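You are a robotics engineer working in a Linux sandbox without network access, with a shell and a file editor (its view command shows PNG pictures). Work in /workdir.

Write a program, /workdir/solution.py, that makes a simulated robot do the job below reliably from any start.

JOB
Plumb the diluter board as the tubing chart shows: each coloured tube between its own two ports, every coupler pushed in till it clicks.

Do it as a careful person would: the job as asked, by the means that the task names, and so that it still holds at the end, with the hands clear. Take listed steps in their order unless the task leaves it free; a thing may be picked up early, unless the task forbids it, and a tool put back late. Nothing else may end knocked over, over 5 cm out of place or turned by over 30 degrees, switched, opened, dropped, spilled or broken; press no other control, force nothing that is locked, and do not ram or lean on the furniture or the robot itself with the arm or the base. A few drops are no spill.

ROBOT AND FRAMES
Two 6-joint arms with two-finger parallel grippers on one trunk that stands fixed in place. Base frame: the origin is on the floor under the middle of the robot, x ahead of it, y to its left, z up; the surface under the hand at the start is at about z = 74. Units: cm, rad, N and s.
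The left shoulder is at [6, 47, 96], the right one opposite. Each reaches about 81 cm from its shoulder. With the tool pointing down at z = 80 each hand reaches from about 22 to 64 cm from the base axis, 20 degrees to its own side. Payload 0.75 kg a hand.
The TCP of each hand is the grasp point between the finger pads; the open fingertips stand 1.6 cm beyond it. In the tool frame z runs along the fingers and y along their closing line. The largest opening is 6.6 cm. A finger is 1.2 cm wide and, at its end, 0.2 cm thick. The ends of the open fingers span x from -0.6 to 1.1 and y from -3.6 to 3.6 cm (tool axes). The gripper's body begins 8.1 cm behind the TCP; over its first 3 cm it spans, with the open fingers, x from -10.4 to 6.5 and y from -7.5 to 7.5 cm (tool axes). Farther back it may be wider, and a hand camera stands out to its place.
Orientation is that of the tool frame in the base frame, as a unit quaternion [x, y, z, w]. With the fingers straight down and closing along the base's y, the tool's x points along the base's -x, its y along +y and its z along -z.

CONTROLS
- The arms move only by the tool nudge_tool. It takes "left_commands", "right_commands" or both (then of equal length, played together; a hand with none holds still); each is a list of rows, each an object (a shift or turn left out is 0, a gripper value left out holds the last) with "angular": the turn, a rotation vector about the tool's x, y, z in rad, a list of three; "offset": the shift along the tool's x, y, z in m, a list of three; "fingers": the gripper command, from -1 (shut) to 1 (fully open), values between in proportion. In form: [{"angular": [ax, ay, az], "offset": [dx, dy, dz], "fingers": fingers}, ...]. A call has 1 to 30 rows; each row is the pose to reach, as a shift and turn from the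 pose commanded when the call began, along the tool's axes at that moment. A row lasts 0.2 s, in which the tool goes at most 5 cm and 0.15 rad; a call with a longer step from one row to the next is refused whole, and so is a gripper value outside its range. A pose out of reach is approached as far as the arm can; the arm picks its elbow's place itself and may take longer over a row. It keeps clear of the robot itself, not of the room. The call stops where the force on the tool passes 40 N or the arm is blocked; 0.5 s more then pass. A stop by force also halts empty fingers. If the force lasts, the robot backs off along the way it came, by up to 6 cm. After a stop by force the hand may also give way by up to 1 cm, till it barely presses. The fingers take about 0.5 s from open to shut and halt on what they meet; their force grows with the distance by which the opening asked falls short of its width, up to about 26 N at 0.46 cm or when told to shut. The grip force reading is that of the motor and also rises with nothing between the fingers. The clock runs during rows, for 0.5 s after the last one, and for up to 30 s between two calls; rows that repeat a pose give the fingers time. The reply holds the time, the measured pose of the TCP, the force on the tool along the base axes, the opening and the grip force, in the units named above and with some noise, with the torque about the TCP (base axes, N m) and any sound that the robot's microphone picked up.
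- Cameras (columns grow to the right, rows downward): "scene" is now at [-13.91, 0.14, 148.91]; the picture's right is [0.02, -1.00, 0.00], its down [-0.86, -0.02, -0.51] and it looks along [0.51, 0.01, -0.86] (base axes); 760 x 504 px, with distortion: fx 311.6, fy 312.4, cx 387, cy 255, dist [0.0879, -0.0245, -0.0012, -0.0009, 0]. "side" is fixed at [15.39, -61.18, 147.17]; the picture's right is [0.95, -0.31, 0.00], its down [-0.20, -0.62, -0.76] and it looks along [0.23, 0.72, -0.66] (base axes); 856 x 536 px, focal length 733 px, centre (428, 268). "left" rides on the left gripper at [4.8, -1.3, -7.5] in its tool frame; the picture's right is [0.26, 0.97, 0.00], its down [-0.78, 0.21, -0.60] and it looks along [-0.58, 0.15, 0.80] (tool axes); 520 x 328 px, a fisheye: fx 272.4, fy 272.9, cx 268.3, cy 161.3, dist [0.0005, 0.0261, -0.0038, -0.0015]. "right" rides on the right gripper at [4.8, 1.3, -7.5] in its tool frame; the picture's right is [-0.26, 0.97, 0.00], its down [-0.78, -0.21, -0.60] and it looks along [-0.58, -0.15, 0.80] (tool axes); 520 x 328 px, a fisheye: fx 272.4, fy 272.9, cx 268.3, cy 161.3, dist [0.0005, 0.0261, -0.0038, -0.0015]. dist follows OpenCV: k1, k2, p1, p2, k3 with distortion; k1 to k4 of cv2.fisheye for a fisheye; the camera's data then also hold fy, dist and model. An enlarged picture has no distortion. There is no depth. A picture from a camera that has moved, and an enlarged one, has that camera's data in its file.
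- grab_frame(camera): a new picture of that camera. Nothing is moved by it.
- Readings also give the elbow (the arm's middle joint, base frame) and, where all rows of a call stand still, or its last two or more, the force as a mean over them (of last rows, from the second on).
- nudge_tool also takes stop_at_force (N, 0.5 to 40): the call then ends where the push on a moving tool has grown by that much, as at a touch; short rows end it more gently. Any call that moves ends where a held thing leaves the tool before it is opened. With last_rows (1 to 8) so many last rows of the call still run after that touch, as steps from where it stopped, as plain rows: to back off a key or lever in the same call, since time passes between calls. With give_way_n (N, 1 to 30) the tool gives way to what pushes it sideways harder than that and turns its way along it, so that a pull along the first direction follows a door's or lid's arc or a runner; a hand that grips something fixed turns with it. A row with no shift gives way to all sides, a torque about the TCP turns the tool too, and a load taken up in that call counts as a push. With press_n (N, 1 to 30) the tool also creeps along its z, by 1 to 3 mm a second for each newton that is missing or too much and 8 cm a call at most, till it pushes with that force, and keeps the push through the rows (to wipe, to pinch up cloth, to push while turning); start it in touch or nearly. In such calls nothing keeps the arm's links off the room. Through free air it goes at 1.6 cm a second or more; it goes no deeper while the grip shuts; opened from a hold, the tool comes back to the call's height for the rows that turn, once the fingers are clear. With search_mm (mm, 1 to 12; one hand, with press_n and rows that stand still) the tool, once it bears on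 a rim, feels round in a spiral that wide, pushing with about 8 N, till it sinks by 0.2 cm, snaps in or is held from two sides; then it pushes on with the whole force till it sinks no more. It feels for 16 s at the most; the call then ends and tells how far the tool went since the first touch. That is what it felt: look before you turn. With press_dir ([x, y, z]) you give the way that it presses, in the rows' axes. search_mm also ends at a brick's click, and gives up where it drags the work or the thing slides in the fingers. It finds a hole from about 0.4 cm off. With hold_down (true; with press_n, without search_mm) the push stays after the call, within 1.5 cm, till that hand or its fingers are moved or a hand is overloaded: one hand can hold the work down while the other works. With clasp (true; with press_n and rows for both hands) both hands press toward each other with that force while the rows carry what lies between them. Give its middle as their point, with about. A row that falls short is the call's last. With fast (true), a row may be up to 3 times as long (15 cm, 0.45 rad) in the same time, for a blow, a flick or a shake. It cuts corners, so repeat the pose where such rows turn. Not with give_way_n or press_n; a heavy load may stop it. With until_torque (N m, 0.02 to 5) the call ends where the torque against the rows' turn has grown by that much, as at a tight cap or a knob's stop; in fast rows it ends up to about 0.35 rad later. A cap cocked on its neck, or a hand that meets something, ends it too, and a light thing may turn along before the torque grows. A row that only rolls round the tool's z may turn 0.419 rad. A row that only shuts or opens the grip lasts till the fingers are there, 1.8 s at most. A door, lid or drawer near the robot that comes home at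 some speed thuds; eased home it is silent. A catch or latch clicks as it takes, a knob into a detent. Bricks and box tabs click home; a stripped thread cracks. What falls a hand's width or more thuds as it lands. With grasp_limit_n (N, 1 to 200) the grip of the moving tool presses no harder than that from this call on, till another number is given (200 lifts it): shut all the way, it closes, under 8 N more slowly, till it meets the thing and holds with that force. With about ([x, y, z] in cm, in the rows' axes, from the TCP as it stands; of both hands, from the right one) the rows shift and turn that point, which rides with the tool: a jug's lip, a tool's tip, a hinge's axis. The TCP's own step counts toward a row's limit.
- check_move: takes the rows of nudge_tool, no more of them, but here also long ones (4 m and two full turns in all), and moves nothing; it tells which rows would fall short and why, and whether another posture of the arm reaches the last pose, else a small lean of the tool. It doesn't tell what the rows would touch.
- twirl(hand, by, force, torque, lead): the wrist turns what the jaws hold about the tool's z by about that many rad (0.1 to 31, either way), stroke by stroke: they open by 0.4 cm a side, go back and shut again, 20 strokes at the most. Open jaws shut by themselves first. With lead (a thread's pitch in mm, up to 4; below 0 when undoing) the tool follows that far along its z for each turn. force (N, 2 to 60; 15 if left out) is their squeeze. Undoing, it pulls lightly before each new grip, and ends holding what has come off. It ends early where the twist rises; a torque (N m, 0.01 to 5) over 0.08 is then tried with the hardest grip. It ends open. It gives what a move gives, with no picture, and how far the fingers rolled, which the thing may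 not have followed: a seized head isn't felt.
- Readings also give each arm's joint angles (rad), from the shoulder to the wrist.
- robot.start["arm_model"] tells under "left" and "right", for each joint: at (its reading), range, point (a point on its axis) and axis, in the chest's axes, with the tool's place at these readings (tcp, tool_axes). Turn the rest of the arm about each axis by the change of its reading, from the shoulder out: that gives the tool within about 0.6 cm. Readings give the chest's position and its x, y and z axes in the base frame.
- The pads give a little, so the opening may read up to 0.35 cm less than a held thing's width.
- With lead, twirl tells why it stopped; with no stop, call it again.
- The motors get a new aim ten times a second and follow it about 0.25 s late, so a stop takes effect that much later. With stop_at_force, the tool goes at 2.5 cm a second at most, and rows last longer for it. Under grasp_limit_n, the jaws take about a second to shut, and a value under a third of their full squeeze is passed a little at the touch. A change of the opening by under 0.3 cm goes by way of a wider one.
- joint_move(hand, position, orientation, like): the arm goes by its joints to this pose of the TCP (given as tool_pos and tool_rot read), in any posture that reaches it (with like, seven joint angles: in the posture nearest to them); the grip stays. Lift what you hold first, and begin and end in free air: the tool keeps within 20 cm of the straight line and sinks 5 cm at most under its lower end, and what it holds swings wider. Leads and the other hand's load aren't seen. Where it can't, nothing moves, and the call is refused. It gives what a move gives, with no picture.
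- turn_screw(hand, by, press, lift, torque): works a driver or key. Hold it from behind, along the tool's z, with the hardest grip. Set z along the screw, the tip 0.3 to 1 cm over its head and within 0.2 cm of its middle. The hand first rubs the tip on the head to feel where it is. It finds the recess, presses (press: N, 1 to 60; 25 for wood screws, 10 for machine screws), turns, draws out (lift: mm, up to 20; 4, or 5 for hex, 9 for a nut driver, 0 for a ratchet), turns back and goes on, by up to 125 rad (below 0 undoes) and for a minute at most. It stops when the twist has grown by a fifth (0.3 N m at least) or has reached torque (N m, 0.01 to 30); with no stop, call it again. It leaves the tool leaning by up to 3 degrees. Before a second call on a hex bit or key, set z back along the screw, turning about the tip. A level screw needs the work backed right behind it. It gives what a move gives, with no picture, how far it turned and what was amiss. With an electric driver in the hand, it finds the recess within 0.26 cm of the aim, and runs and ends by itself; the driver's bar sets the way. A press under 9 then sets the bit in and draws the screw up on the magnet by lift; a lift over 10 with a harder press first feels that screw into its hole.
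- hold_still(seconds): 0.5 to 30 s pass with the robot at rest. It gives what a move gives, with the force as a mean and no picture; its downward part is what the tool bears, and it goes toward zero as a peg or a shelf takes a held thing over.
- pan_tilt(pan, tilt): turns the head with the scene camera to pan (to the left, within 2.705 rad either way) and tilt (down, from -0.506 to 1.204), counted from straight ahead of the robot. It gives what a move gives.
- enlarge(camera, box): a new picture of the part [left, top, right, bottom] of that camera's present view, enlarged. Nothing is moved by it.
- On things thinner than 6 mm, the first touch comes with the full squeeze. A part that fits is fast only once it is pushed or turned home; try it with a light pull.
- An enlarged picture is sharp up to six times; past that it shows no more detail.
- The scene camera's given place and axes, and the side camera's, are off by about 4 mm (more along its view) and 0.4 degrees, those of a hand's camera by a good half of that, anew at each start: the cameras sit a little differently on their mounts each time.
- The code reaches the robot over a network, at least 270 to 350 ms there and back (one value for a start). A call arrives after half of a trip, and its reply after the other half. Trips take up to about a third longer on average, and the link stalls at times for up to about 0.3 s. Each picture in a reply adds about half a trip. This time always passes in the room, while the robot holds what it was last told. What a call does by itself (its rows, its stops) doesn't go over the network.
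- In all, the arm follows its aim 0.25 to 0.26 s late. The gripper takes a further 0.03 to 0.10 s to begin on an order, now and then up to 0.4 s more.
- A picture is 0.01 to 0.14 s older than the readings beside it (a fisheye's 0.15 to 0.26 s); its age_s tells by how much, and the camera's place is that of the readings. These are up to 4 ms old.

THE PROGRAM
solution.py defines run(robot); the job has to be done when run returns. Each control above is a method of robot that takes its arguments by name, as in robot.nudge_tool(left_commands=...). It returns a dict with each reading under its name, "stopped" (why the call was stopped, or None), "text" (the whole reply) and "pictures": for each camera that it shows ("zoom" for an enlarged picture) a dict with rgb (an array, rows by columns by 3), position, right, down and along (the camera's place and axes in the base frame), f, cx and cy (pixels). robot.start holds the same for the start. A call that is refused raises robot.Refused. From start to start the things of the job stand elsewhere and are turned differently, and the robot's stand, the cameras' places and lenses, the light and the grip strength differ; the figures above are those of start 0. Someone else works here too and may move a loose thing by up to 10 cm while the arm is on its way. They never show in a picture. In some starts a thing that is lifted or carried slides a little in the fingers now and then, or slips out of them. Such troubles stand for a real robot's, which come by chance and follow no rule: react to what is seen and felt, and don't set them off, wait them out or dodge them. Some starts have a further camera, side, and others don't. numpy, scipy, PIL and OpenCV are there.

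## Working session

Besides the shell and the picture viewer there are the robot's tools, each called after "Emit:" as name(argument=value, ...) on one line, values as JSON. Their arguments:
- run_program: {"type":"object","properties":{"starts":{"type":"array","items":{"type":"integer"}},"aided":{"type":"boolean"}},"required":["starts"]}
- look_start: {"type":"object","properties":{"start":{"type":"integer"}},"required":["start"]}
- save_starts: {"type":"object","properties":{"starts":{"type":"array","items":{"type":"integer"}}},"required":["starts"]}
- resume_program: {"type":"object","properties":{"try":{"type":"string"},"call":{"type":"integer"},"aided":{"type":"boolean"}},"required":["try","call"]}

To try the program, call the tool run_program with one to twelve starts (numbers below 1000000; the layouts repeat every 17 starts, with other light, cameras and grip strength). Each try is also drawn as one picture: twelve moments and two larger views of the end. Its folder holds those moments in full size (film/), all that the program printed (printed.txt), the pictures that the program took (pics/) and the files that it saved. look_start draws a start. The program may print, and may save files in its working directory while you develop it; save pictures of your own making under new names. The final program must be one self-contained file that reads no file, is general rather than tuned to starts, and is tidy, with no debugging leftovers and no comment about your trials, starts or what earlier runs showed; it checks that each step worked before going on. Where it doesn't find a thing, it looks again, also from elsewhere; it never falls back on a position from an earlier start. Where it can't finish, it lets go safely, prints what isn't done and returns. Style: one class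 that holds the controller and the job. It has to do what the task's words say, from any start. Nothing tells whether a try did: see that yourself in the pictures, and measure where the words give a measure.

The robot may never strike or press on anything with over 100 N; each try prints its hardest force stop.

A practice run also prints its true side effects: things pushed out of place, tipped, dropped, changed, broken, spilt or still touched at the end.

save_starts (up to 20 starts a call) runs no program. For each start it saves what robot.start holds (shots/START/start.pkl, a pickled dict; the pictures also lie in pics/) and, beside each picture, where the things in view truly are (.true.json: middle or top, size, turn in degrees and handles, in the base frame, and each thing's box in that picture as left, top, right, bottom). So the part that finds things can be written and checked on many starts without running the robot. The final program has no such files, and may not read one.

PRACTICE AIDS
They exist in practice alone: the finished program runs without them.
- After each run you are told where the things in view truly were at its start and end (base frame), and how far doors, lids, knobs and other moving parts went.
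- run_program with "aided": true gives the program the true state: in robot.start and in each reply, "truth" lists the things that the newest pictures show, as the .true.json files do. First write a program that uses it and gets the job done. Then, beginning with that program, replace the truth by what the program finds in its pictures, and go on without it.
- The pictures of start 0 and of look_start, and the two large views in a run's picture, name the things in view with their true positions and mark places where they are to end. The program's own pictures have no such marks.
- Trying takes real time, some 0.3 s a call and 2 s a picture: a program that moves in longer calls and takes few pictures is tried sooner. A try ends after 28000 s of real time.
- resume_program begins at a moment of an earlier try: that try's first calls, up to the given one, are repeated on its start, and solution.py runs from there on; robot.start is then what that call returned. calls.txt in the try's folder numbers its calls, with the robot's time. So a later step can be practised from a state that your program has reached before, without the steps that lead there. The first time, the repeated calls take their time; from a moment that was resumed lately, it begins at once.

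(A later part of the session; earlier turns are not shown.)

```bash
cd /workdir && sed -n 331,860p src/d_job.py
```

```text
                    sightings += self.spot(picture, colour, hidden)
            self.park(hand)
        for _ in range(3):
            self.believe(colour, sightings)
            plan = self.plan(colour)
            if plan["cost"] < np.inf:
                break
            sightings = [(coupler, match) for coupler, match in sightings
                         if all(distance(coupler[0], centre) > 3 for centre, _ in self.loose[colour])]
        return plan

    # ------------------------------------------------------------ planning

    def strain(self, hand, poses, slack=0.0):
        """A cost for nearness to the joints' limits; infinite where the arm can't follow."""
        joints = np.array([self.joints(hand, pose) for pose in poses])
        margins = np.minimum(joints - JOINTS_LOW, JOINTS_HIGH - joints)
        if margins.min() < -slack or np.abs(np.diff(joints, axis=0)).max(initial=0) > 0.6:
            return np.inf
        return 2 * float(ramp(margins, 0.35, 0).max(axis=0).sum())

    def arches(self, in_hand=None):
        """Points along the tubes that rise from the board, but only a stub of the one in hand."""
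        points = [np.zeros((0, 3))]
        for colour, names in self.chart.items():
            ends = [(self.port(name, SEATED_Z), -UP) for name in names if name in self.seated]
            if len(ends) == 1 and colour != in_hand:
                ends += self.loose[colour][:1]
            if len(ends) == 2:
                points.append(arch(*ends, self.length[colour]))
            elif ends:
                points.append(ends[0][0] + np.outer(np.arange(2.5, 8), UP))
        return np.concatenate(points)

    def crowding(self, hand, poses, opening, tubes, held=None, room=1.0):
        """A cost for the hand's nearness to things; infinite where it would hit a solid one.

        Along a path, as against a few poses on the spot, each touch of a tube adds up."""
        if self.board is None:
            return 0.0 if min(pose[2, 3] for pose in poses) > 92 else np.inf
        body = gripper_points(opening)
        if held is not None:
            body = np.concatenate([body, held[0] + np.outer([0.7, 1.5, TIP + 0.2], held[1])])
        wanted = room * np.clip(0.25 * (1.6 - body[:, 2]), 0.15, 1.5) + (room - 1)
        points = np.array([carry(pose, body) for pose in poses])
        plugs = [(x - 0.8, x + 0.8, y - 0.8, y + 0.8, SEATED_Z + TIP + 0.3)
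                 for x, y in (PORTS[name] for name in self.seated)]
        gaps = solid_gaps(carry(inverse(self.board), points), np.array([*BOARD_PARTS, *plugs]))
        deck = ((points + self.drift[hand])[..., ::2] - [DECK_X, DECK_Z]).max(axis=-1).min()
        if gaps.min() < 0 or deck < -1:
            return np.inf
        cost = 4 * float(ramp(gaps / wanted, 1, 0).max() + 2 * ramp(deck, room, -1))
        if len(tubes):
            near = gripper_tree(opening).query([carry(inverse(pose), tubes) for pose in poses],
                                               distance_upper_bound=3)[0]
            stiffness = 0.4 + ramp(tubes[:, 2], 86, 81)
            touches = (ramp(near, 0.8 + 0.7 * room, 0.5) * stiffness).sum(axis=1)
            cost += float(touches.max() + 0.7 * touches.sum() * (len(poses) > 4))
        return cost

    def snagging(self, colour, grasp):
        """A cost for other tubes that the fingers would meet or catch in this grasp."""
        others = carry(inverse(grasp), np.concatenate(
            [points for other, points in self.lying.items() if other != colour]))
        if not len(others):
            return 0.0
        near = min(gripper_tree(width).query(others)[0].min() for width in (HELD_WIDTH, PICK_OPENING))
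        return 9 * float(ramp(near, 0.9, 0.2))

    def distrust(self, pose):
        """A cost that grows each time that picking or plugging fails in about this pose."""
        return 2.5 * sum(distance(failed[:3, 3], pose[:3, 3]) < 2
                         and angle_between(failed[:3, 2], pose[:3, 2]) < 0.3
                         for failed in self.failures) ** 2

    def stranding(self, end):
        """A cost for leaving a tube's end at this place: too near the board or the table's edge."""
        x, y, _ = carry(inverse(self.board), end)
        return 8 * ramp(x, -14, -8) + 4 * ramp(x, -24, -29) + 4 * ramp(abs(y), 20, 27)

    def grasps(self, hand, colour, coupler, angles, neck=0.0):
        """The ways in which this hand can take the coupler, the cheapest first: (cost, grasp)."""
        centre, axis = coupler
        anchor, tubes = self.anchor(colour), self.arches(colour)
        if anchor is not None:
            tubes = np.concatenate([tubes, arch((anchor, -UP), coupler, self.length[colour])[:-5]])
        lying = abs(axis[2]) < 0.25
        rolls = [0, 0.2, -0.2, 0.4, -0.4] if lying else np.radians(np.arange(-120, 121, 15))
        spare = (0.85 if neck else 0.45) * np.array([0, 1, -1])
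        asides = spare if lying and self.on_board(centre, margin=3) else [0]
        found = []
        for angle, roll, aside in itertools.product(angles, rolls, asides):
            inward = turn(axis * roll) @ axes(axis, [1e-3, 0, -1])[:, 0]
            grasp = grasp_pose(centre - neck * axis, axis, inward, angle, aside)
            poses = [backed_off(grasp, back) for back in (0, 2, 4, 6)]
            cost = self.strain(hand, poses) + (40 if lying else 0.8) * roll ** 2 + neck + abs(aside)
            if cost < np.inf:
                cost += self.crowding(hand, poses, PICK_OPENING, tubes)
            if cost < np.inf:
                found.append((cost + self.snagging(colour, grasp) + self.distrust(grasp), grasp))
        return sorted(found, key=lambda item: item[0])

    def pluggings(self, hand, colour, name, held, other_end):
        """The poses in which this hand can have the held coupler seated: (cost, pose)."""
        seat = self.port(name, SEATED_Z)
        tubes = np.concatenate([self.arches(colour),
                                arch((seat, -UP), other_end, self.length[colour])[5:]])
        for heading in np.radians(np.arange(-180, 180, 10)):
            final = posed(held, seat, -UP, level(heading))
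            poses = [final, shifted(final, 2 * UP), shifted(final, (HOVER_Z - SEATED_Z) * UP),
                     shifted(final, UP - 4 * final[:3, 2])]
            cost = self.strain(hand, poses)
            if cost < np.inf:
                backward = abs(wrapped(heading_of(other_end[0] - seat) - heading))
                cost += self.crowding(hand, poses, PICK_OPENING, tubes)
                cost += 4 * ramp(backward, 1.4, np.pi) + self.distrust(final)
            if cost < np.inf:
                yield cost, final

    def routes(self, colour, centre, other, name):
        """Ways for a coupler to go to a port: (cost, detour, how the other end will then be)."""
        anchor, hover = self.anchor(colour), self.port(name, HOVER_Z)
        if anchor is None:
            detours = [[carry(self.board, [front, np.clip(PORTS[name][1] + side, -30, 25), 80.5])]
                       for front in (-14, -22) for side in (-8, 0, 8)]
        else:
            radius = max(9.0, (distance(centre[:2], anchor[:2]) + distance(hover[:2], anchor[:2])) / 2)
            halfway = unit(unit((centre - anchor) * [1, 1, 0]) + unit((hover - anchor) * [1, 1, 0]))
            detours = [[(anchor + sign * radius * halfway) * [1, 1, 0] + HOVER_Z * UP]
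                       for sign in (1, -1)]
        for detour in [[], *detours]:
            line = along_line([centre, *detour, hover], 30)
            cost = 0.03 * np.linalg.norm(np.diff(line, axis=0), axis=1).sum()
            if anchor is None:
                end = trailed(other, line, self.length[colour], STANDOFF)
                second = next(self.port(port) for port in self.chart[colour] if port != name)
                swing = abs(wrapped(heading_of(end - hover) - heading_of(second - hover)))
                yield cost + self.stranding(end) + 1.5 * swing, detour, standing_at(end, hover)
            else:
                closest = np.linalg.norm((line - anchor)[:, :2], axis=1).min()
                cost += 6 * ramp(closest, min(9, distance(hover[:2], anchor[:2])), 2)
                yield cost, detour, (anchor, -UP)

    def deliveries(self, hand, colour, start, held, other):
        """The ways to bring a held coupler over an open port, as options for best_option."""
        centre = carry(start, held[0])
        for name in self.open_ports(colour):
            routes = sorted(self.routes(colour, centre, other, name), key=lambda route: route[0])[:3]
            for cost, final in self.pluggings(hand, colour, name, held, routes[0][2]):
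                hover = self.port(name, HOVER_Z) - 1.8 * level(heading_of(final[:3, 2]))
                twist = 0.7 * tilt_and_yaw(start, final)[1] ** 2
                for route_cost, detour, end in routes:
                    yield {"cost": cost + twist + route_cost, "hand": hand, "start": start,
                           "held": held, "stops": [*detour, hover], "final": final,
                           "port": name, "other end": end}

    def resting_places(self, colour, centre, other):
        """Places where a coupler could be put down: (cost of plugging from there, coupler)."""
        anchor, length = self.anchor(colour), self.length[colour]
        if anchor is None:
            layouts = []
            for x, y in itertools.product((-15, -19, -23), (-31, -25, -18, -13, -8, 8, 13, 18, 22)):
                place = carry(self.board, [x, y, TABLE_Z + BARREL])
                end = trailed(other, [centre, place], length, 1.0)
                x, y, _ = carry(inverse(self.board), end)
                risk = (0.35 * max(0, length - distance(place, other)) + 4 * ramp(x, -12, -8)
                        + 5 * ramp(x, -26, -31) + 10 * ramp(y, 23, 28) + 5 * ramp(y, -30, -38))
                layouts.append((risk, [(place, unit(place - end)), (end, unit(end - place))]))
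        else:
            places = [anchor + STANDOFF * length * level(bearing)
                      for bearing in np.radians(np.arange(0, 360, 20))]
            layouts = [(self.stranding(place), [standing_at(place, anchor)]) for place in places]
        places = [(risk + self.plan_plugging(colour, couplers)["cost"], couplers[0])
                  for risk, couplers in layouts if risk < 5]
        return sorted(places, key=lambda place: place[0])[:8]

    def set_downs(self, hand, colour, start, held, places):
        """The ways to put a held coupler down at these places, as options for best_option.

        A tube that is plugged in at its other end springs back if it is taken far."""
        tubes, per_cm = self.arches(colour), 0.03 if self.anchor(colour) is None else 0.25
        for cost, (centre, axis) in places:
            final = posed(held, centre + 0.4 * UP, axis, -UP)
            poses = [final, backed_off(final, 4)]
            cost += self.strain(hand, poses) + self.crowding(hand, poses, PICK_OPENING, tubes)
            cost += per_cm * distance(centre, carry(start, held[0]))
            cost += 0.3 * tilt_and_yaw(start, final)[1] ** 2 + self.distrust(final)
            yield {"cost": cost + SHIFT_COST * (1 + 2 * self.shifts[colour]),
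                   "hand": hand, "start": start, "held": held, "stops": [centre + 3.5 * UP],
                   "final": final, "port": None}

    def transport(self, option, tubes):
        """The best path that lifts the held coupler and takes it by the stops, and its cost."""
        hand, start, held = option["hand"], option["start"], option["held"]
        centre = carry(start, held[0])
        best = np.inf, None
        for extra, timing in itertools.product((0, 3.5, 8, 12), TIMINGS):
            if best[0] < 0.6 * extra + 0.5:
                break
            lift = max(1.5, (81.0 if self.on_board(centre) else 78.5) + extra - centre[2])
            rise = straight(start, shifted(start, lift * UP), 1.5)
            path = rise + carrying(rise[-1], held[0], [stop + extra * UP for stop in option["stops"]],
                                   *tilt_and_yaw(start, option["final"]), timing)
            if extra:
                path += straight(path[-1], shifted(path[-1], -extra * UP), 1.5)
            cost = 0.6 * extra + self.strain(hand, path, slack=0.05)
            if cost < best[0]:
                cost += self.crowding(hand, path[len(rise) - 1::2], HELD_WIDTH, tubes, held)
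            if cost < best[0]:
                best = cost, path
        return best

    def best_option(self, colour, options):
        """The cheapest option, with its path; its cost is infinite if none can be carried out."""
        best, tubes = {"cost": np.inf}, self.arches(colour)
        for option in sorted(options, key=lambda option: option["cost"])[:60]:
            if option["cost"] >= best["cost"] - 1.0:
                break
            extra, path = self.transport(option, tubes)
            if option["cost"] + extra < best["cost"]:
                best = dict(option, cost=option["cost"] + extra, path=path)
        return best

    def other_end(self, colour, coupler, couplers):
        """The centre of the tube's other loose coupler, or a guess at it."""
        centre, axis = coupler
        others = [other for other, _ in couplers if distance(other, centre) > 5]
        return others[0] if others else centre - self.length[colour] * level(heading_of(axis))

    def plan_plugging(self, colour, couplers):
        """The best way to take one of these couplers and plug it in."""
        options = []
        for hand, coupler in itertools.product(SIDE, couplers):
            other = self.other_end(colour, coupler, couplers)
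            for cost, grasp in self.grasps(hand, colour, coupler, [GRIP_ANGLE])[:4]:
                options += [dict(option, cost=option["cost"] + cost) for option in self.deliveries(
                    hand, colour, grasp, moved(inverse(grasp), coupler), other)]
        return self.best_option(colour, options)

    def plan_shifting(self, colour, couplers):
        """The best way to take one of these couplers to where it can be plugged in from."""
        options = []
        for coupler in couplers:
            grasps = [(hand, *found) for hand, neck in itertools.product(SIDE, (0, NECK))
                      for found in self.grasps(hand, colour, coupler, SHIFT_ANGLES, neck)[:8]]
            places = grasps and self.resting_places(colour, coupler[0],
                                                    self.other_end(colour, coupler, couplers))
            places = [place for place in places if distance(place[1][0], coupler[0]) > 3]
            for hand, cost, grasp in grasps:
                options += [dict(option, cost=option["cost"] + cost) for option in self.set_downs(
                    hand, colour, grasp, moved(inverse(grasp), coupler), places)]
        return self.best_option(colour, options)

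    def plan(self, colour, plugging=None):
        """The best next step for this tube: to plug a coupler in, or first to shift one."""
        plans = [plugging or self.plan_plugging(colour, self.loose[colour])]
        if plans[0]["cost"] > 7.5:
            plans.append(self.plan_shifting(colour, self.loose[colour]))
        return min(plans, key=lambda plan: plan["cost"])

    # ------------------------------------------------------------ handling a coupler

    def find_coupler(self, hand, colour, coupler, reach, lean):
        """The coupler near this guess as the hand's camera shows it, or None."""
        for more in (0, 1):
            picture, hidden = self.hand_look(hand, coupler[0] - 0.3 * coupler[1], 2.9 + reach + more)
            centre, axis, match, on_edge = fit_coupler(picture, colour, *coupler, reach + more,
                                                       lean + 0.3 * more, hidden)
            if match > 0.25 and on_edge > 0.5 and match + on_edge > 1.05:
                return centre, axis
        return None

    def approach(self, colour, plan):
        """Bring a hand over the coupler, planning anew if it isn't as thought.

        Returns the plan and the coupler as the hand sees it, or None."""
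        for leeway, lean in ((2, 0.25), (3, 0.3), (5, 0.5)):
            if plan["cost"] == np.inf:
                return None
            hand, expected = plan["hand"], moved(plan["start"], plan["held"])
            self.park(next(other for other in SIDE if other != hand))
            seen = (self.travel(hand, backed_off(plan["start"], 6))
                    and self.find_coupler(hand, colour, expected, 2.5, 0.55))
            if not seen:
                self.failures.append(plan["start"])
                self.phantoms[colour].append(expected[0])
                return None
            centre, axis = seen
            if distance(centre, expected[0]) < leeway and angle_between(axis, expected[1]) < lean:
                return plan, seen
            axis = axis if abs(axis[2]) > 0.2 else unit(axis * [1, 1, 0])
            z = max(floor_under(self.board, centre) + resting_height(axis), centre[2] - 1)
            self.loose[colour] = [(np.array([*centre[:2], z]), axis)] + [
                other for other in self.loose[colour] if distance(other[0], expected[0]) > 1]
            plan = self.plan(colour)
        return None

    def regrasp(self, hand, plan, centre, axis):
        """The planned grasp, moved onto this coupler and turned with it as far as the arm can."""
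        held = plan["held"]
        place, planned = moved(plan["start"], held)
        for share in (0, 0.35, 0.7, 1):
            aim = unit(axis + share * (planned - axis))
            grasp = grasp_pose(centre - neck_of(held) * axis, aim, axes(aim, plan["start"][:3, 2])[:, 0],
                               angle_between(held[1], UP), held[0][1])
            if self.strain(hand, [grasp], slack=0.04) + self.crowding(
                    hand, [shifted(grasp, place - centre + 0.3 * UP)], PICK_OPENING, []) < np.inf:
                break
        return grasp

    def straddle(self, hand, colour, plan, coupler, beyond):
        """Set the open fingers round the coupler, taking it to be farther than it looks by beyond.

        Returns the coupler as last seen, or None."""
        for back in (2.2, 0, 0, 0):
            grasp = self.regrasp(hand, plan, *self.farther(hand, coupler, beyond))
            onward = grasp[:3, 3] - backed_off(grasp, 1)[:3, 3]
            if self.miss(hand, grasp, onward) < 0.18:
                break
            if not self.ease(hand, backed_off(grasp, back), onward, 0.12 + 0.15 * back, PICK_OPENING):
                return coupler if self.miss(hand, grasp, onward) < 0.4 else None
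            coupler = self.find_coupler(hand, colour, coupler, 0.5 + 0.2 * back, 0.2)
            if not coupler:
                break
        return coupler

    def farther(self, hand, coupler, beyond):
        eye = (self.tool(hand) @ self.mount[hand])[:3, 3]
        return coupler[0] + beyond * unit(coupler[0] - eye), coupler[1]

    def pick(self, hand, colour, plan, coupler):
        """Close the fingers on the coupler as the plan has it. True if they hold it.

        A dark coupler's shadow can make it look too near, so a second try reaches farther."""
        for beyond in (0, 1.0):
            coupler = self.straddle(hand, colour, plan, coupler, beyond)
            if not coupler:
                break
            self.grip(hand, 0)
            centre, axis = moved(inverse(self.tool(hand)), self.farther(hand, coupler, beyond))
            self.held = centre * [1, 0, 1], unit(axis * [1, 0, 1])
            if self.holding(hand):
                self.draw_out(hand)
                return True
            self.grip(hand, PICK_OPENING)
        return False

    def draw_out(self, hand):
        """If the held coupler stands in a port, pull it straight up: its catch may have taken."""
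        centre, axis = moved(self.tool(hand), self.held)
        if axis[2] < -0.9 and min(distance(centre, self.port(name, SEATED_Z)) for name in PORTS) < 2.5:
            self.push(hand, -axis, [-force * axis for force in (6, 12, 18, 24, 24)])

    def holding(self, hand):
        return (0.15 if neck_of(self.held) > NECK - 1 else 0.95) < self.opening(hand) < 1.6

    def sight_port(self, hand, colour, port, reach, neighbours=()):
        """Measure the held coupler and the port in one picture.

        Returns whether the coupler was seen in the fingers, and (port, its normal) or None."""
        tool = self.tool(hand)
        centre, axis = moved(tool, self.held)
        picture, hidden = self.hand_look(hand, [centre - 0.8 * axis, port], 1.6 + 0.7 * reach)
        for slip, lean in ((0.6, 0.25), (1.5, 0.7)):
            *seen, match, on_edge = fit_coupler(picture, colour, centre, axis, slip, lean, hidden,
                                                tool[:3, 1])
            if match > 0.25 and on_edge > 0.7:
                self.held = moved(inverse(tool), seen)
                break
        hidden = np.maximum(hidden, coupler_cover(picture, *moved(tool, self.held)))
        return (self.holding(hand) and match + on_edge > 1.0,
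                fit_port(picture, port, reach, hidden, neighbours))

    def tip(self, hand):
        return carry(self.tool(hand), self.held[0] + TIP * self.held[1])

    def find_port(self, hand, colour, name):
        """Find the port from above, from a few places if need be: (port, its normal), or None."""
        frame = axes(UP, self.tool(hand)[:3, 2])
        neighbours = [self.port(other) for other in PORTS if other not in (name, *self.seated)]
        for step in ((-1.5, 0, 0), (-0.5, 1.2, 0.3), (-0.5, -2.4, 0), None):
            in_hand, port = self.sight_port(hand, colour, self.port(name), 3.0, neighbours)
            if in_hand and port:
                return port
            if not (step and self.holding(hand) and self.slide(hand, frame @ step)):
                return None

    def line_up(self, hand, colour, name, port, normal):
        """Bring the stem just over the port's hole and square to it: (port, its normal), or None."""
        misses = 0
        for height in (1.2, 0.6, 0.6, 0.6, 0.6, 0.6):
            tool = self.tool(hand)
            rotation = turn(swing_onto(tool[:3, :3] @ self.held[1], -normal)) @ tool[:3, :3]
            goal = pose_of(port - rotation @ (self.held[0] + TIP * self.held[1]), rotation)
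            final = posed(self.held, self.port(name, SEATED_Z), -UP, rotation[:, 2])
            if (misses > 1 or self.crowding(hand, [final], HELD_WIDTH, []) == np.inf
                    or not self.ease(hand, shifted(goal, height * normal), -normal,
                                     0.06 if height < 1 else 0.25)):
                return None
            in_hand, seen = self.sight_port(hand, colour, port, 0.6 + misses)
            if not (in_hand and seen):
                misses += 1
                continue
            port, normal = seen
            above = self.tip(hand) - port
            if (above @ normal < 0.9 and np.linalg.norm(np.cross(above, normal)) < 0.08
                    and angle_between(self.tool(hand)[:3, :3] @ self.held[1], -normal) < 0.04):
                break
        return seen if in_hand else None

    def push_home(self, hand, port, normal):
        """Push the stem, now in the hole, home until it clicks, rocking it if need be."""
        round_about = np.tile(circle(1, 8), (2, 1))
        for force, rock in ((16, 0), (18, 6), (23, 9)):
            left = 1.2 + (self.tip(hand) - port) @ normal
            forces = [-normal * force * share for share in (0.3, 0.6, 1, 1)]
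            if rock:
                forces += [*(rock * round_about - force * normal), -force * normal]
            if self.clicked or not self.push(hand, -normal * np.clip(left, 0, 0.9), forces):
                return

    def plug(self, hand, colour, name):
        """Set the held coupler, now near its port, into the hole and push it home."""
        self.clicked = False
        seen, veer = self.find_port(hand, colour, name), np.zeros(3)
        for _ in range(5):
            seen = seen and self.line_up(hand, colour, name, *seen)
            if not seen:
                return False
            port, normal = seen
            self.push(hand, -normal * ((self.tip(hand) - port) @ normal + 0.5) - veer, [-2 * normal] * 2)
            in_hand, seen_now = self.sight_port(hand, colour, port, 0.5)
            port, _ = seen_now or seen
            veer += np.clip(0.4 * np.cross(normal, np.cross(self.tip(hand) - port, normal)), -0.15, 0.15)
            if in_hand and (port - self.tip(hand)) @ normal > 0.25:
                self.push_home(hand, port, normal)
            if self.clicked:
                self.seated[name] = colour
                self.push(hand, np.zeros(3), [np.zeros(3)])
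                return True
            self.push(hand, 0.3 * normal, [6 * normal] * 2)
            self.slide(hand, normal * max(0, 1.0 - (self.tip(hand) - port) @ normal))
            in_hand, seen_now = self.sight_port(hand, colour, port, 0.8)
            seen = in_hand and (seen_now or seen)
        return False

    def deliver(self, hand, colour, other):
        """Carry the held coupler to a port and plug it in. True if it clicked home."""
        plan = self.best_option(colour, self.deliveries(hand, colour, self.tool(hand), self.held, other))
        if plan["cost"] < np.inf:
            if self.follow(hand, plan["path"]) and self.plug(hand, colour, plan["port"]):
                self.loose[colour], self.shifts[colour] = [plan["other end"]], 0
                return True
            self.failures.append(plan["final"])
        return False

    def put_down(self, hand, colour, other):
        """Put the held coupler where it can well be taken again, or else on the table below."""
        start = self.tool(hand)
        places = self.resting_places(colour, carry(start, self.held[0]), other)
        places = [(min(cost, 40), coupler) for cost, coupler in places]
        plan = self.best_option(colour, self.set_downs(hand, colour, start, self.held, places))
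        if plan["cost"] < np.inf:
            self.follow(hand, plan["path"] + straight(plan["path"][-1], plan["final"], 0.7))
            self.failures.append(plan["final"])
        self.shifts[colour] += 1

    def let_go(self, hand):
        self.grip(hand, PICK_OPENING)
        self.slide(hand, UP - 4 * self.tool(hand)[:3, 2])

    def advance(self, colour, plan):
        """Take a coupler of this colour, and plug it in or put it in a better place."""
        near = self.approach(colour, plan)
        if near is not None:
            plan, coupler = near
            hand, other = plan["hand"], self.other_end(colour, coupler, self.loose[colour])
            if not self.pick(hand, colour, plan, coupler):
                self.failures.append(plan["start"])
            elif not (plan["port"] and self.deliver(hand, colour, other)) and self.holding(hand):
                self.put_down(hand, colour, other)
            self.let_go(hand)
        for hand in SIDE:
            self.park(hand)

    # ------------------------------------------------------------ the whole job

    def plumb(self, tries, limit):
        """Plug the tubes in, those with the farthest ports first, up to limit tries for each."""
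        rank = {colour: -sum(PORTS[name][0] for name in self.chart[colour]) for colour in COLOURS}
        while True:
            self.survey()
            left = [colour for colour in COLOURS if self.open_ports(colour) and tries[colour] < limit]
            if not left:
                return
            due = ([colour for colour in left if self.anchor(colour) is not None]
                   or [colour for colour in left if rank[colour] == min(map(rank.get, left))])
            plans = {colour: self.plan_plugging(colour, self.loose[colour]) for colour in due}
            colour = min(due, key=lambda colour: plans[colour]["cost"])
            tries[colour] += 1
            plan = self.plan(colour, plans[colour])
            if plan["cost"] == np.inf:
                plan = self.search(colour)
                tries[colour] += 2 * (plan["cost"] == np.inf)
            self.advance(colour, plan)

    def run(self):
        for hand in SIDE:
            self.park(hand)
        if not self.find_board_and_chart():
            print("Nothing done: the board or its chart wasn't found.")
            return
        for hand in SIDE:
            self.calibrate(hand)
            self.park(hand)
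        tries = dict.fromkeys(COLOURS, 0)
        for limit in TRIES_PER_TUBE:
            try:
                self.plumb(tries, limit)
            except (ValueError, cv2.error, self.robot.Refused) as trouble:
                print(f"A step broke off: {trouble}")
                for hand in SIDE:
                    self.let_go(hand)
                    self.park(hand)
        missing = [name for name in PORTS if name not in self.seated]
        print("Not plugged in: " + ", ".join(missing) if missing else "All ten couplers clicked home.")


def run(robot):
    Plumber(robot).run()
```

```bash
cd /workdir && python dev/s.py 027_start113 535 680 | cut -c1-260 | head -80; python dev/q5.py 2>&1 | tail -20
```

```text
===== 027_start113
540.7 #230 drive l 36 to [28.00 45.00 102.00] err [-0.01 -0.02 0.27] dq (0, -8, -3, 1, 1, 2) w 4.97 F (4, -1, 2) 
540.7 #230 < advance None 
540.7 #231 seen red pic74 [37.91 -20.79 74.74] [-0.12 -0.99 -0.00] true-seen [-0.51 0.09 -0.04]
540.7 #231 seen red pic74 [41.68 4.10 74.74] [0.19 0.98 -0.00] true-seen [-0.58 -0.00 -0.04]
540.7 #231 seen yellow pic74 [45.12 15.61 74.74] [-0.13 0.99 -0.00] true-seen [-0.72 -0.21 -0.04]
540.7 #231 seen yellow pic74 [47.27 -9.57 74.74] [0.00 -1.00 -0.00] true-seen [-0.77 0.17 -0.04]
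540.7 #231 > advance yellow PLAN 12.1 r a90 -10,-11>-19,-31 h-102
540.7 #231 > approach yellow PLAN 12.1 r a90 -10,-11>-19,-31 h-102
560.7 #233 drive r 24 to [45.51 -8.87 82.08] err [-0.14 0.02 0.11] dq (2, -6, 7, 1, -5, -4) w 4.97 F (-4, -5, 1) 
560.7 #234 fit_coupler pic75 yellow at [46.77 -9.13 74.67] d [-0.51 0.43 -0.07] ax [0.14 -0.91 -0.38] deg 24.10 m 0.96 0.70
566.6 #235 drive r 17 to [45.35 -7.15 82.31] err [-0.09 -0.03 0.02] dq (-1, 0, -3, 6, 6, 4) w 4.97 F (-7, -10, 0) 
566.6 #236 fit_coupler pic76 yellow at [46.81 -9.21 74.72] d [0.05 -0.08 -0.20] ax [0.01 -1.00 -0.03] deg 22.51 m 0.98 0.96
584.2 #237 drive r 15 to [46.35 -8.52 81.77] err [-0.03 0.10 0.13] dq (1, -2, 0, 1, -1, -1) w 4.97 F (1, 2, 2) 
584.2 #238 fit_coupler pic77 yellow at [46.81 -9.31 75.08] d [-0.01 -0.10 0.34] ax [-0.02 -0.99 0.11] deg 6.56 m 0.98 0.84
584.2 #238 < approach (PLAN 8.4 r a90 -10,-10>-19,-31 h-102, ([46.81 -9.31 75.08], [-0.02 -0.99 0.11])) 
584.2 #238 > pick right yellow PLAN 8.4 r a90 -10,-10>-19,-31 h-102 ([46.81 -9.31 75.08], [-0.02 -0.99 0.11])
588.1 #239 drive r 8 to [46.37 -8.33 78.22] err [-0.04 -0.02 0.09] dq (2, -2, 0, -6, 3, 0) w 2.67 F (0, 1, 2) 
588.1 #240 fit_coupler pic78 yellow at [46.79 -9.29 74.71] d [-0.02 0.02 -0.37] ax [0.00 -1.00 -0.01] deg 7.33 m 0.98 0.89
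591.2 #241 drive r 7 to [46.33 -8.61 75.75] err [-0.03 0.06 1.11] dq (0, -20, -1, 4, 19, 19) w 2.48 F (-13, -12, 18) 
591.2 #242 fit_coupler pic79 yellow at [46.80 -9.33 74.78] d [0.02 -0.04 0.08] ax [0.00 -1.00 -0.01] deg 0.22 m 0.94 0.88
594.1 #243 drive r 6 to [46.35 -8.64 75.82] err [-0.01 0.10 1.03] dq (0, -16, -4, 5, 19, 20) w 2.46 F (-7, -7, 21) 
594.1 #244 fit_coupler pic80 yellow at [46.82 -9.33 74.76] d [0.02 -0.00 -0.02] ax [0.00 -1.00 -0.02] deg 0.47 m 0.94 0.88
596.9 #245 drive r 6 to [46.37 -8.65 75.80] err [-0.01 0.11 1.05] dq (-1, -16, -7, 7, 23, 23) w 2.46 F (-7, -7, 22) 
596.9 #246 fit_coupler pic81 yellow at [46.82 -9.33 74.77] d [-0.01 -0.00 0.01] ax [0.00 -1.00 -0.02] deg 0.22 m 0.94 0.88
599.0 #247 grip r 0 -> 0.00 26.00
601.6 #248 grip r 2.70 -> 2.70 0.00
603.7 #249 drive r 6 to [46.49 -8.31 77.09] err [0.03 0.00 -0.07] dq (-4, -3, 8, 11, -11, -5) w 2.70 F (2, 1, 1) 
603.7 #250 fit_coupler pic82 yellow at [46.76 -9.25 74.74] d [-0.05 0.09 -0.03] ax [0.00 -1.00 -0.03] deg 1.03 m 0.98 0.86
606.6 #251 !! stopped in row 7 (right hand): the force on the tool passed its limit at 40 N (the readings are from after the stop) 
606.6 #251 drive r 7 to [46.44 -8.22 74.87] err [0.11 -0.05 2.04] dq (0, -31, -11, -7, 46, 33) w 2.67 F (-1, -2, 4) STOPPED
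606.6 #251 < pick False 
606.6 #251 > let_go right
608.3 #252 grip r 2.70 -> 2.73 0.00
611.2 #254 drive r 5 to [46.59 -8.29 81.90] err [-0.21 -0.06 -0.35] dq (1, 3, 5, 2, -1, 0) w 2.73 F (1, 1, -4) 
611.2 #254 < let_go None 
617.2 #255 drive r 26 to [28.00 -45.00 102.00] err [-0.09 -0.12 0.06] dq (3, -6, 2, -8, 0, 4) w 5.02 F (4, 1, 1) 
617.2 #255 < advance None 
617.2 #256 seen red pic83 [37.94 -20.80 74.74] [-0.11 -0.99 -0.00] true-seen [-0.54 0.10 -0.04]
617.2 #256 seen red pic83 [41.68 4.11 74.74] [0.19 0.98 -0.00] true-seen [-0.58 -0.01 -0.04]
617.2 #256 seen yellow pic83 [45.11 15.63 74.74] [-0.12 0.99 -0.00] true-seen [-0.71 -0.13 -0.04]
617.2 #256 seen yellow pic83 [47.27 -9.57 74.74] [0.00 -1.00 -0.00] true-seen [-0.77 0.17 -0.04]
617.2 #256 > advance yellow PLAN 12.1 r a90 -10,-11>-19,-31 h-102
617.2 #256 > approach yellow PLAN 12.1 r a90 -10,-11>-19,-31 h-102
637.4 #258 drive r 24 to [45.51 -8.88 82.08] err [-0.21 0.05 0.02] dq (4, -4, 8, -4, -4, 5) w 5.02 F (-4, -6, 2) 
637.4 #259 fit_coupler pic84 yellow at [46.61 -9.11 75.03] d [-0.66 0.46 0.29] ax [-0.02 -1.00 0.06] deg 3.67 m 0.97 0.80
637.4 #259 < approach (PLAN 12.1 r a90 -10,-11>-19,-31 h-102, ([46.61 -9.11 75.03], [-0.02 -1.00 0.06])) 
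637.4 #259 > pick right yellow PLAN 12.1 r a90 -10,-11>-19,-31 h-102 ([46.61 -9.11 75.03], [-0.02 -1.00 0.06])
641.4 #260 drive r 8 to [45.88 -8.22 78.66] err [-0.01 0.06 0.16] dq (1, -3, 0, -1, 1, -1) w 2.73 F (-4, -5, 3) 
641.4 #261 fit_coupler pic85 yellow at [46.59 -9.16 74.97] d [-0.01 -0.04 -0.06] ax [-0.03 -1.00 0.05] deg 0.40 m 0.90 0.87
644.5 #262 drive r 7 to [46.44 -8.37 76.48] err [0.00 -0.00 0.02] dq (0, -1, 2, -3, -2, 5) w 2.73 F (-5, -6, 2) 
644.5 #263 fit_coupler pic86 yellow at [46.58 -9.19 74.92] d [-0.01 -0.03 -0.05] ax [-0.02 -1.00 0.02] deg 1.64 m 0.91 0.88
646.8 #264 grip r 0 -> 1.24 33.10
646.8 #264 < pick True 
646.8 #264 > put_down right yellow [45.11 15.63 74.74]
657.6 #265 !! stopped in row 4 (right hand): the held thing left the tool stopped in row 4 (right hand): the held thing left the tool
657.6 #265 drive r 22 to [37.98 -28.89 76.85] err [8.01 20.80 1.88] dq (361, 355, -724, -418, 196, 413) w 0.00 F (-2, -2, 2) STOPPED
657.6 #265 < put_down None 
657.6 #265 > let_go right
658.9 #266 grip r 2.70 -> 2.70 0.10
661.9 #268 drive r 5 to [44.45 -7.75 83.37] err [-0.11 0.00 -0.26] dq (1, 5, 0, 0, 0, 4) w 2.70 F (6, 8, -3) 
661.9 #268 < let_go None 
667.8 #269 drive r 24 to [28.00 -45.00 102.00] err [-0.09 0.13 0.11] dq (4, -9, 3, 3, -2, 3) w 5.00 F (4, 1, 1) 
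667.8 #269 < advance None 
667.8 #270 seen red pic87 [41.69 4.10 74.74] [0.20 0.98 -0.00] true-seen [-0.59 -0.00 -0.04]
667.8 #270 seen red pic87 [37.83 -20.75 74.74] [-0.15 -0.99 -0.00] true-seen [-0.43 0.05 -0.04]
667.8 #270 seen yellow pic87 [45.21 16.01 74.74] [-0.08 1.00 -0.00] true-seen [-0.71 -0.21 -0.04]
667.8 #270 seen yellow pic87 [47.27 -9.23 74.74] [-0.00 -1.00 -0.00] true-seen [-0.77 0.13 -0.04]
667.8 #270 > advance yellow PLAN 17.3 r a90 -10,-10>-23,-31 h-108
667.8 #270 > approach yellow PLAN 17.3 r a90 -10,-10>-23,-31 h-108
27_start115 right black capillary out 1 [0.04 0.06 0.61] [ 0.08  0.18 -0.09  0.83 -0.69] False -5, -5, 8
27_start115 right yellow mixer B 1 [-0.05 -0.06  0.72] [-0.01 -0.17 -0.14 -2.75  0.76] False -3, -1, 8
27_start118 left blue splitter A 1 [-0.04  0.01  0.51] [ 0.04 -0.01 -0.11 -1.02  0.2 ] False -6, 3, 8
27_start121 left green valve in 1 [0.   0.05 0.41] [ 0.12  0.28 -0.13  1.32  0.62] False -5, 3, 5
27_start124 right green filter out 1 [-0.04 -0.06  0.48] [ 0.13 -0.11 -0.12  2.16 -0.6 ] False 2, -1, 4
27_start124 left black capillary out 1 [0.01 0.04 0.54] [ 0.1   0.08 -0.22  1.02 -0.28] False -8, 4, 9
27_start124 left black capillary out 2 [0.   0.06 0.58] [ 0.19  0.14 -0.18  1.48  0.17] False -3, 3, 8
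27_start124 left black capillary out 3 [-0.01 -0.01  0.5 ] [-0.05 -0.03 -0.18  0.95  0.23] False -4, 0, 6
27_start127 left blue splitter A 1 [0.03 0.05 0.61] [ 0.33  0.14 -0.06  2.64  0.36] False -4, 2, 8
27_start128 right black mixer A 1 [ 0.   -0.02  0.64] [ 0.15 -0.08 -0.22  1.25  0.53] False -6, -4, 8
27_start128 right yellow mixer B 1 [-0.01 -0.01  0.66] [ 0.16 -0.34 -0.04  0.91 -0.78] False 0, 0, 7
27_start128 right yellow mixer B 2 [0.02 0.03 0.63] [ 0.07  0.02 -0.01  1.19 -0.16] False -4, -1, 10
27_start128 left red capillary in 1 [ 0.02 -0.06  0.62] [ 0.09 -0.18 -0.1   1.1   0.26] False -8, 6, 11
27_start129 right yellow mixer B 1 [ 0.01 -0.06  0.62] [ 0.16 -0.15 -0.22  1.13 -0.  ] False -5, -2, 8

colour resid sd 0.117 blue 0.10(0.10) green 0.09(0.11) black 0.12(0.12) red 0.15(0.10) yellow 0.11(0.14)
port resid sd 0.117 splitter A 0.11(0.10) filter in 0.09(0.10) valve in 0.08(0.12) filter out 0.11(0.11) mixer A 0.12(0.11) apillary out 0.11(0.13) splitter B 0.15(0.10) capillary in 0.14(0.10) valve out 0.12(0.12) mixer B 0.10(0.16)
hand resid sd 0.118 left 0.12(0.11) right 0.11(0.12)
run resid sd 0.108 019_start11l 0.12(0.07) 019_start11r 0.21(0.08) 019_start13r 0.20(0.09) 019_start13l 0.18(0.05) 019_start14r 0.14(0.09) 019_start14l 0.01(0.08) 019_start15l 0.03(0.12) 019_start15r 0.15(0.14) 019_start16r 0.12(0.14) 019_start16l 0.14(0.11) 019_start2r 0.12(0.03) 019_start2l 0.06(0.09) 019_start4l 0.17(0.11) 019_start4r 0.11(0.11) 019_start7r 0.17(0.14) 019_start7l 0.18(0.10) 019_start9l 0.21(0.06) 019_start9r 0.19(0.04) 020_start0l 0.13(0.06) 020_start0r 0.12(0.07) 020_start1l 0.11(0.04) 020_start1r 0.13(0.14) 020_start10l 0.20(0.09) 020_start10r 0.17(0.09)
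[ 1.   -0.04 -0.17  0.84  0.03  0.18 -0.03 -0.02  0.16 -0.  ]
```

```bash
cd /workdir && cat dev/tail.py | head -120; cat dev/q5.py; cat dev/ed.py
```

```text
# ================================================================ DEV TAIL
import os, pickle, time, traceback
np.set_printoptions(precision=2, suppress=True, linewidth=220)
os.makedirs('dbg', exist_ok=True)
_TR = open('trace.txt', 'w'); _S = {'depth': 0, 'P': None, 'n': 0, 'pic': 0}
def note(*a):
    P = _S['P']; t = P.readings['t'] if P is not None and hasattr(P, 'readings') else 0
    print('%6.1f #%-3d' % (t, _S['n']), '  ' * _S['depth'] + ' '.join(fmt(x) for x in a), file=_TR, flush=True)
def fmt(x):
    if isinstance(x, np.ndarray):
        if x.shape == (4, 4): return '<%s z%s>' % (fmt(x[:3, 3]), fmt(x[:3, 2]))
        if x.size > 12: return 'arr%s' % (x.shape,)
        return '[' + ' '.join('%.2f' % v for v in x.ravel()) + ']'
    if isinstance(x, (float, np.floating)): return '%.2f' % x
    if isinstance(x, dict) and 'cost' in x:
        if x['cost'] == np.inf: return 'NOPLAN'
        B = lambda p: '%.0f,%.0f' % tuple(carry(inverse(_S['P'].board), carry(p, x['held'][0]))[:2])
        return 'PLAN %.1f %s a%.0f %s>%s h%.0f' % (x['cost'], x['hand'][0], np.degrees(angle_between(x['held'][1], UP)), B(x['start']), x['port'] or B(x['final']), np.degrees(heading_of(x['final'][:3, 2])))
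    if isinstance(x, dict): return 'pic%d' % x['id'] if 'id' in x else '{' + ', '.join('%s:%s' % (k, fmt(v)) for k, v in x.items()) + '}'
    if isinstance(x, (list, tuple)): return '[%d items]' % len(x) if len(x) > 7 else '(' + ', '.join(fmt(v) for v in x) + ')'
    return str(x)
def _bgr(p): return np.ascontiguousarray((np.clip(p['rgb'] / max(0.3, np.percentile(p['rgb'], 99)), 0, 1) ** 0.85 * 255).astype(np.uint8)[..., ::-1])
def _dots(im, p, P, c=(255, 0, 255), r=1.3):
    for u in project(p, np.reshape(P, (-1, 3))): cv2.circle(im, tuple(np.round(np.clip(u, -9999, 9999) * 16).astype(int)), int(r * 16), c, -1, cv2.LINE_AA, 4)
def _draw(p, P, c=(255, 0, 255), text=''):
    im = p.setdefault('im', None)
    if im is None: im = p['im'] = _bgr(p); p['ln'] = 0; cv2.putText(im, str(p['id']), (4, im.shape[0] - 8), 0, 0.9, (0, 255, 255), 2)
    _dots(im, p, P, c); p['ln'] += 1
    cv2.putText(im, text, (4, 22 * p['ln']), 0, 0.7, c, 2)
    cv2.imwrite('dbg/%03d.jpg' % p['id'], im)
_develop = develop
def develop(shot, place, cast=None):
    p = _develop(shot, place, cast); _S['pic'] += 1; p['id'] = _S['pic']
    P = _S['P']
    pickle.dump(({k: shot[k] for k in ('f', 'cx', 'cy')}, cv2.imencode('.png', shot['rgb'])[1], place, p['cast'], P.readings.get('truth'),
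                 {k: v for k, v in P.readings.items() if k not in ('pictures', 'truth', 'arm_model')}, dict(P.drift), P.board), open('dbg/%03d.pkl' % p['id'], 'wb'))
    _draw(p, np.zeros((0, 3)))
    return p
def _keep(name, p, a, r):
    with open('dbg/fits.pkl', 'ab') as f: pickle.dump((name, p['id'], [cv2.imencode('.png', (x * 255).astype(np.uint8))[1] if isinstance(x, np.ndarray) and x.size > 9999 else x for x in a], r), f)
_fc, _fp, _ff = fit_coupler, fit_port, fit_fingers
def fit_coupler(p, *a):
    r = _fc(p, *a); note('fit_coupler', p, a[0], 'at', r[0], 'd', r[0] - a[1], 'ax', r[1], 'deg', np.degrees(angle_between(r[1], a[2])), 'm', r[2], r[3])
    _draw(p, silhouette(p['eye'], r[0], r[1], True)[0], text='c %.2f %.2f' % r[2:4]); _keep('coupler', p, a, r); return r
def fit_port(p, *a):
    r = _fp(p, *a); _keep('port', p, a, r)
    if r is None: note('fit_port', p, 'NONE'); _draw(p, a[0] + circle(0.1, 8), (0, 0, 255), 'no port'); return r
    note('fit_port', p, 'd', r[0] - a[0], 'n', r[1])
    _draw(p, r[0] + circle(RING_RADIUS, 24) @ axes(r[1], [1, 0, 0]).T, (0, 255, 0), 'p'); return r
def fit_fingers(p, tool, opening):
    r = _ff(p, tool, opening); note('fit_fingers', p, r)
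    back = np.linspace(0, 1.6, 8)
    _draw(p, carry(tool, np.concatenate([finger_points(opening, s, back, *e) for s in (1, -1) for e in ((1, 1), (-1, 0))]) + r[0]), (255, 255, 0), 'f %.2f' % r[1]); _keep('fingers', p, (tool, opening), r); return r
def _trace(name, args=True):
    f = getattr(Plumber, name, None)
    if f is None: return
    def g(self, *a, **k):
        _S['P'] = self; note('>', name, *(a if args else a[:1]), *([k] if k else [])); _S['depth'] += 1; t0 = time.process_time()
        try: r = f(self, *a, **k)
        finally: _S['depth'] -= 1
        note('<', name, r, '(%.1fs cpu)' % (time.process_time() - t0)); return r
    setattr(Plumber, name, g)
for _n in ('find_board_and_chart calibrate approach pick search find_port line_up plug push_home let_go advance put_down deliver').split(): _trace(_n)
_call = Plumber.call
def call(self, control, **k):
    _S['P'] = self
    with open('states.pkl', 'ab') as f: pickle.dump((_S['n'], {a: ({x: y for x, y in b.items() if x not in ('pictures', 'truth', 'arm_model')} if a == 'readings' else b) for a, b in self.__dict__.items() if a not in ('robot', 'lenses', 'scene_look', 'overview')}), f)
    r = _call(self, control, **k); _S['n'] += 1
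    with open('calls.pkl', 'ab') as f: pickle.dump((control, k, {a: b for a, b in r.items() if a != 'pictures'}), f)
    if not os.path.exists('lenses.pkl'): pickle.dump(self.lenses, open('lenses.pkl', 'wb'))
    extra = [l for l in r['text'].split('\n') if any(w in l for w in ('heard', 'reach', 'short', 'felt', 'sank', 'touch', 'left the', 'slid', 'search', 'spiral'))]
    if r.get('stopped') or extra: note('!!', control, r.get('stopped'), ' | '.join(extra)[:400])
    return r
Plumber.call = call
_drive = Plumber.drive
def drive(self, hand, targets, opening=None, loads=0):
    r = _drive(self, hand, targets, opening, loads); g = shifted(tool_at(hand, targets[-1]), -self.drift[hand]); t = self.tool(hand)
    note('push' if np.ndim(loads) else 'drive', hand[0], len(targets), 'to', g[:3, 3], 'err', t[:3, 3] - g[:3, 3], 'dq', ((self.joints(hand, t) - targets[-1]) * 1e3).round().astype(int).tolist(), 'w', self.opening(hand), 'F', np.array(self.readings[hand + '_contact_force']).round().astype(int).tolist(), '' if r else 'STOPPED')
    return r
Plumber.drive = drive
_sp = Plumber.sight_port
def sight_port(self, hand, colour, port, *a):
    ok, r = _sp(self, hand, colour, port, *a); t = self.tool(hand); c, x = self.held
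    s = 'held %s a%.1f y%.1f' % (fmt(c), np.degrees(np.arctan2(x[0], x[2])), np.degrees(x[1]))
    if r: F = axes(r[1], t[:3, 2]); s = 'tip-port(fwd,left,up) %s tilt %s ' % (fmt((self.tip(hand) - r[0]) @ F), fmt(np.degrees((t[:3, :3] @ x) @ F)[:2])) + s
    note('SIGHT', s, '' if ok else 'LOST'); return ok, r
Plumber.sight_port = sight_port
_grip = Plumber.grip
def grip(self, hand, opening, **k):
    r = _grip(self, hand, opening, **k); note('grip', hand[0], opening, '->', self.opening(hand), self.readings[hand + '_finger_force']); return r
Plumber.grip = grip
_survey = Plumber.survey
def survey(self, *a, **k):
    looks = []; sl = self.scene_look
    self.scene_look = lambda *b: looks.append(sl(*b)) or looks[-1]
    before = dict(self.seated)
    try: r = _survey(self, *a, **k)
    finally: del self.scene_look
    if before != self.seated: note('!! UNSEATED', str(set(before) - set(self.seated)))
    T = self.readings.get('truth') or []
    for col, cs in self.loose.items():
        for c in cs:
            _draw(looks[-1], silhouette(looks[-1]['eye'], *c, True)[0])
            ts = [np.array(t['centre']) - c[0] for t in T if t['name'] == col + ' coupler']
            note('  seen', col, looks[-1], c[0], c[1], 'true-seen', min(ts, key=np.linalg.norm) if ts else None)
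    return r
Plumber.survey = survey
def run(robot):
    if 'RESUME' in globals():
        d = '/workdir/runs/%s/' % RESUME[0]; P = Plumber.__new__(Plumber); P.robot = robot; _S['n'] = RESUME[1]
        if os.path.exists(d + 'states.pkl'):
            P.lenses = pickle.load(open(d + 'lenses.pkl', 'rb')); f = open(d + 'states.pkl', 'rb')
            while True:
                n, st = pickle.load(f)
                if n == RESUME[1]: break
            P.__dict__.update(st); P.readings.update(robot.start)
        else:
            P.readings = dict(robot.start); P.lenses = {}; P.drift = {h: np.zeros(3) for h in SIDE}; P.lead = {h: np.zeros(6) for h in SIDE}; P.seated = {}
import re,glob,numpy as np
rows=[]
for f in sorted(glob.glob('/workdir/runs/019*/trace.txt')+glob.glob('/workdir/runs/02*/trace.txt')+glob.glob('/workdir/runs/03*/trace.txt')):
    L=open(f).read().split('\n'); last=None
    for i,l in enumerate(L):
        m=re.search(r'> plug (\w+) (\w+) (.*)',l)
        if m: who=m.groups(); k=0
        m=re.search(r'SIGHT tip-port\(fwd,left,up\) \[(.*?)\] tilt \[(.*?)\]',l)
        if m: last=np.array((m[1]+' '+m[2]).split(),float)
        if '< line_up (' in l:
            k+=1; after=None
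            for j in range(i+1,i+8):
                m=re.search(r'SIGHT tip-port\(fwd,left,up\) \[(.*?)\] tilt \[(.*?)\]',L[j])
                if m: after=np.array((m[1]+' '+m[2]).split(),float); break
                if 'SIGHT' in L[j]: break
            F=re.search(r'F \((.*?)\)',L[i+1]); 
            ok='push_home' in L[j+1]; snap=any('snap' in x for x in L[i:j+6])
            if after is not None: rows.append((f.split('/')[-2],who,k,last,after,ok,snap,F and F[1]))
np.set_printoptions(precision=2,suppress=True,linewidth=200)
good=np.array([r[4] for r in rows if r[6]]); print(len(rows),len(good)); print(np.percentile(good,[1,10,50,90,99],axis=0))
for r in rows:
    if not r[6]: print(r[0][-11:],*r[1],r[2],r[3][:3],r[4],r[5],r[7])
print()
import collections
G=[r for r in rows if r[6]]
for name,key in (('colour',lambda r:r[1][1]),('port',lambda r:r[1][2]),('hand',lambda r:r[1][0]),('run',lambda r:r[0]+r[1][0][0])):
    d=collections.defaultdict(list)
    for r in G: d[key(r)].append(r[4][0])
    res=np.concatenate([np.array(v)-np.mean(v) for v in d.values()])
    print(name,'resid sd %.3f'%np.sqrt((res**2).sum()/(len(res)-len(d))),' '.join('%s %.2f(%.2f)'%(k[-12:],np.mean(v),np.std(v)) for k,v in list(d.items())[:24]))
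a=np.array([[*r[4],*r[3]] for r in G]); print(np.corrcoef(a.T)[0])
def sub(f,a,b):
    s=open(f).read(); assert s.count(a)==1,(f,s.count(a),a); open(f,'w').write(s.replace(a,b))
G,V,C,J=['/workdir/src/%s.py'%n for n in('a_geom','b_vision','c_plan','d_job')]
```

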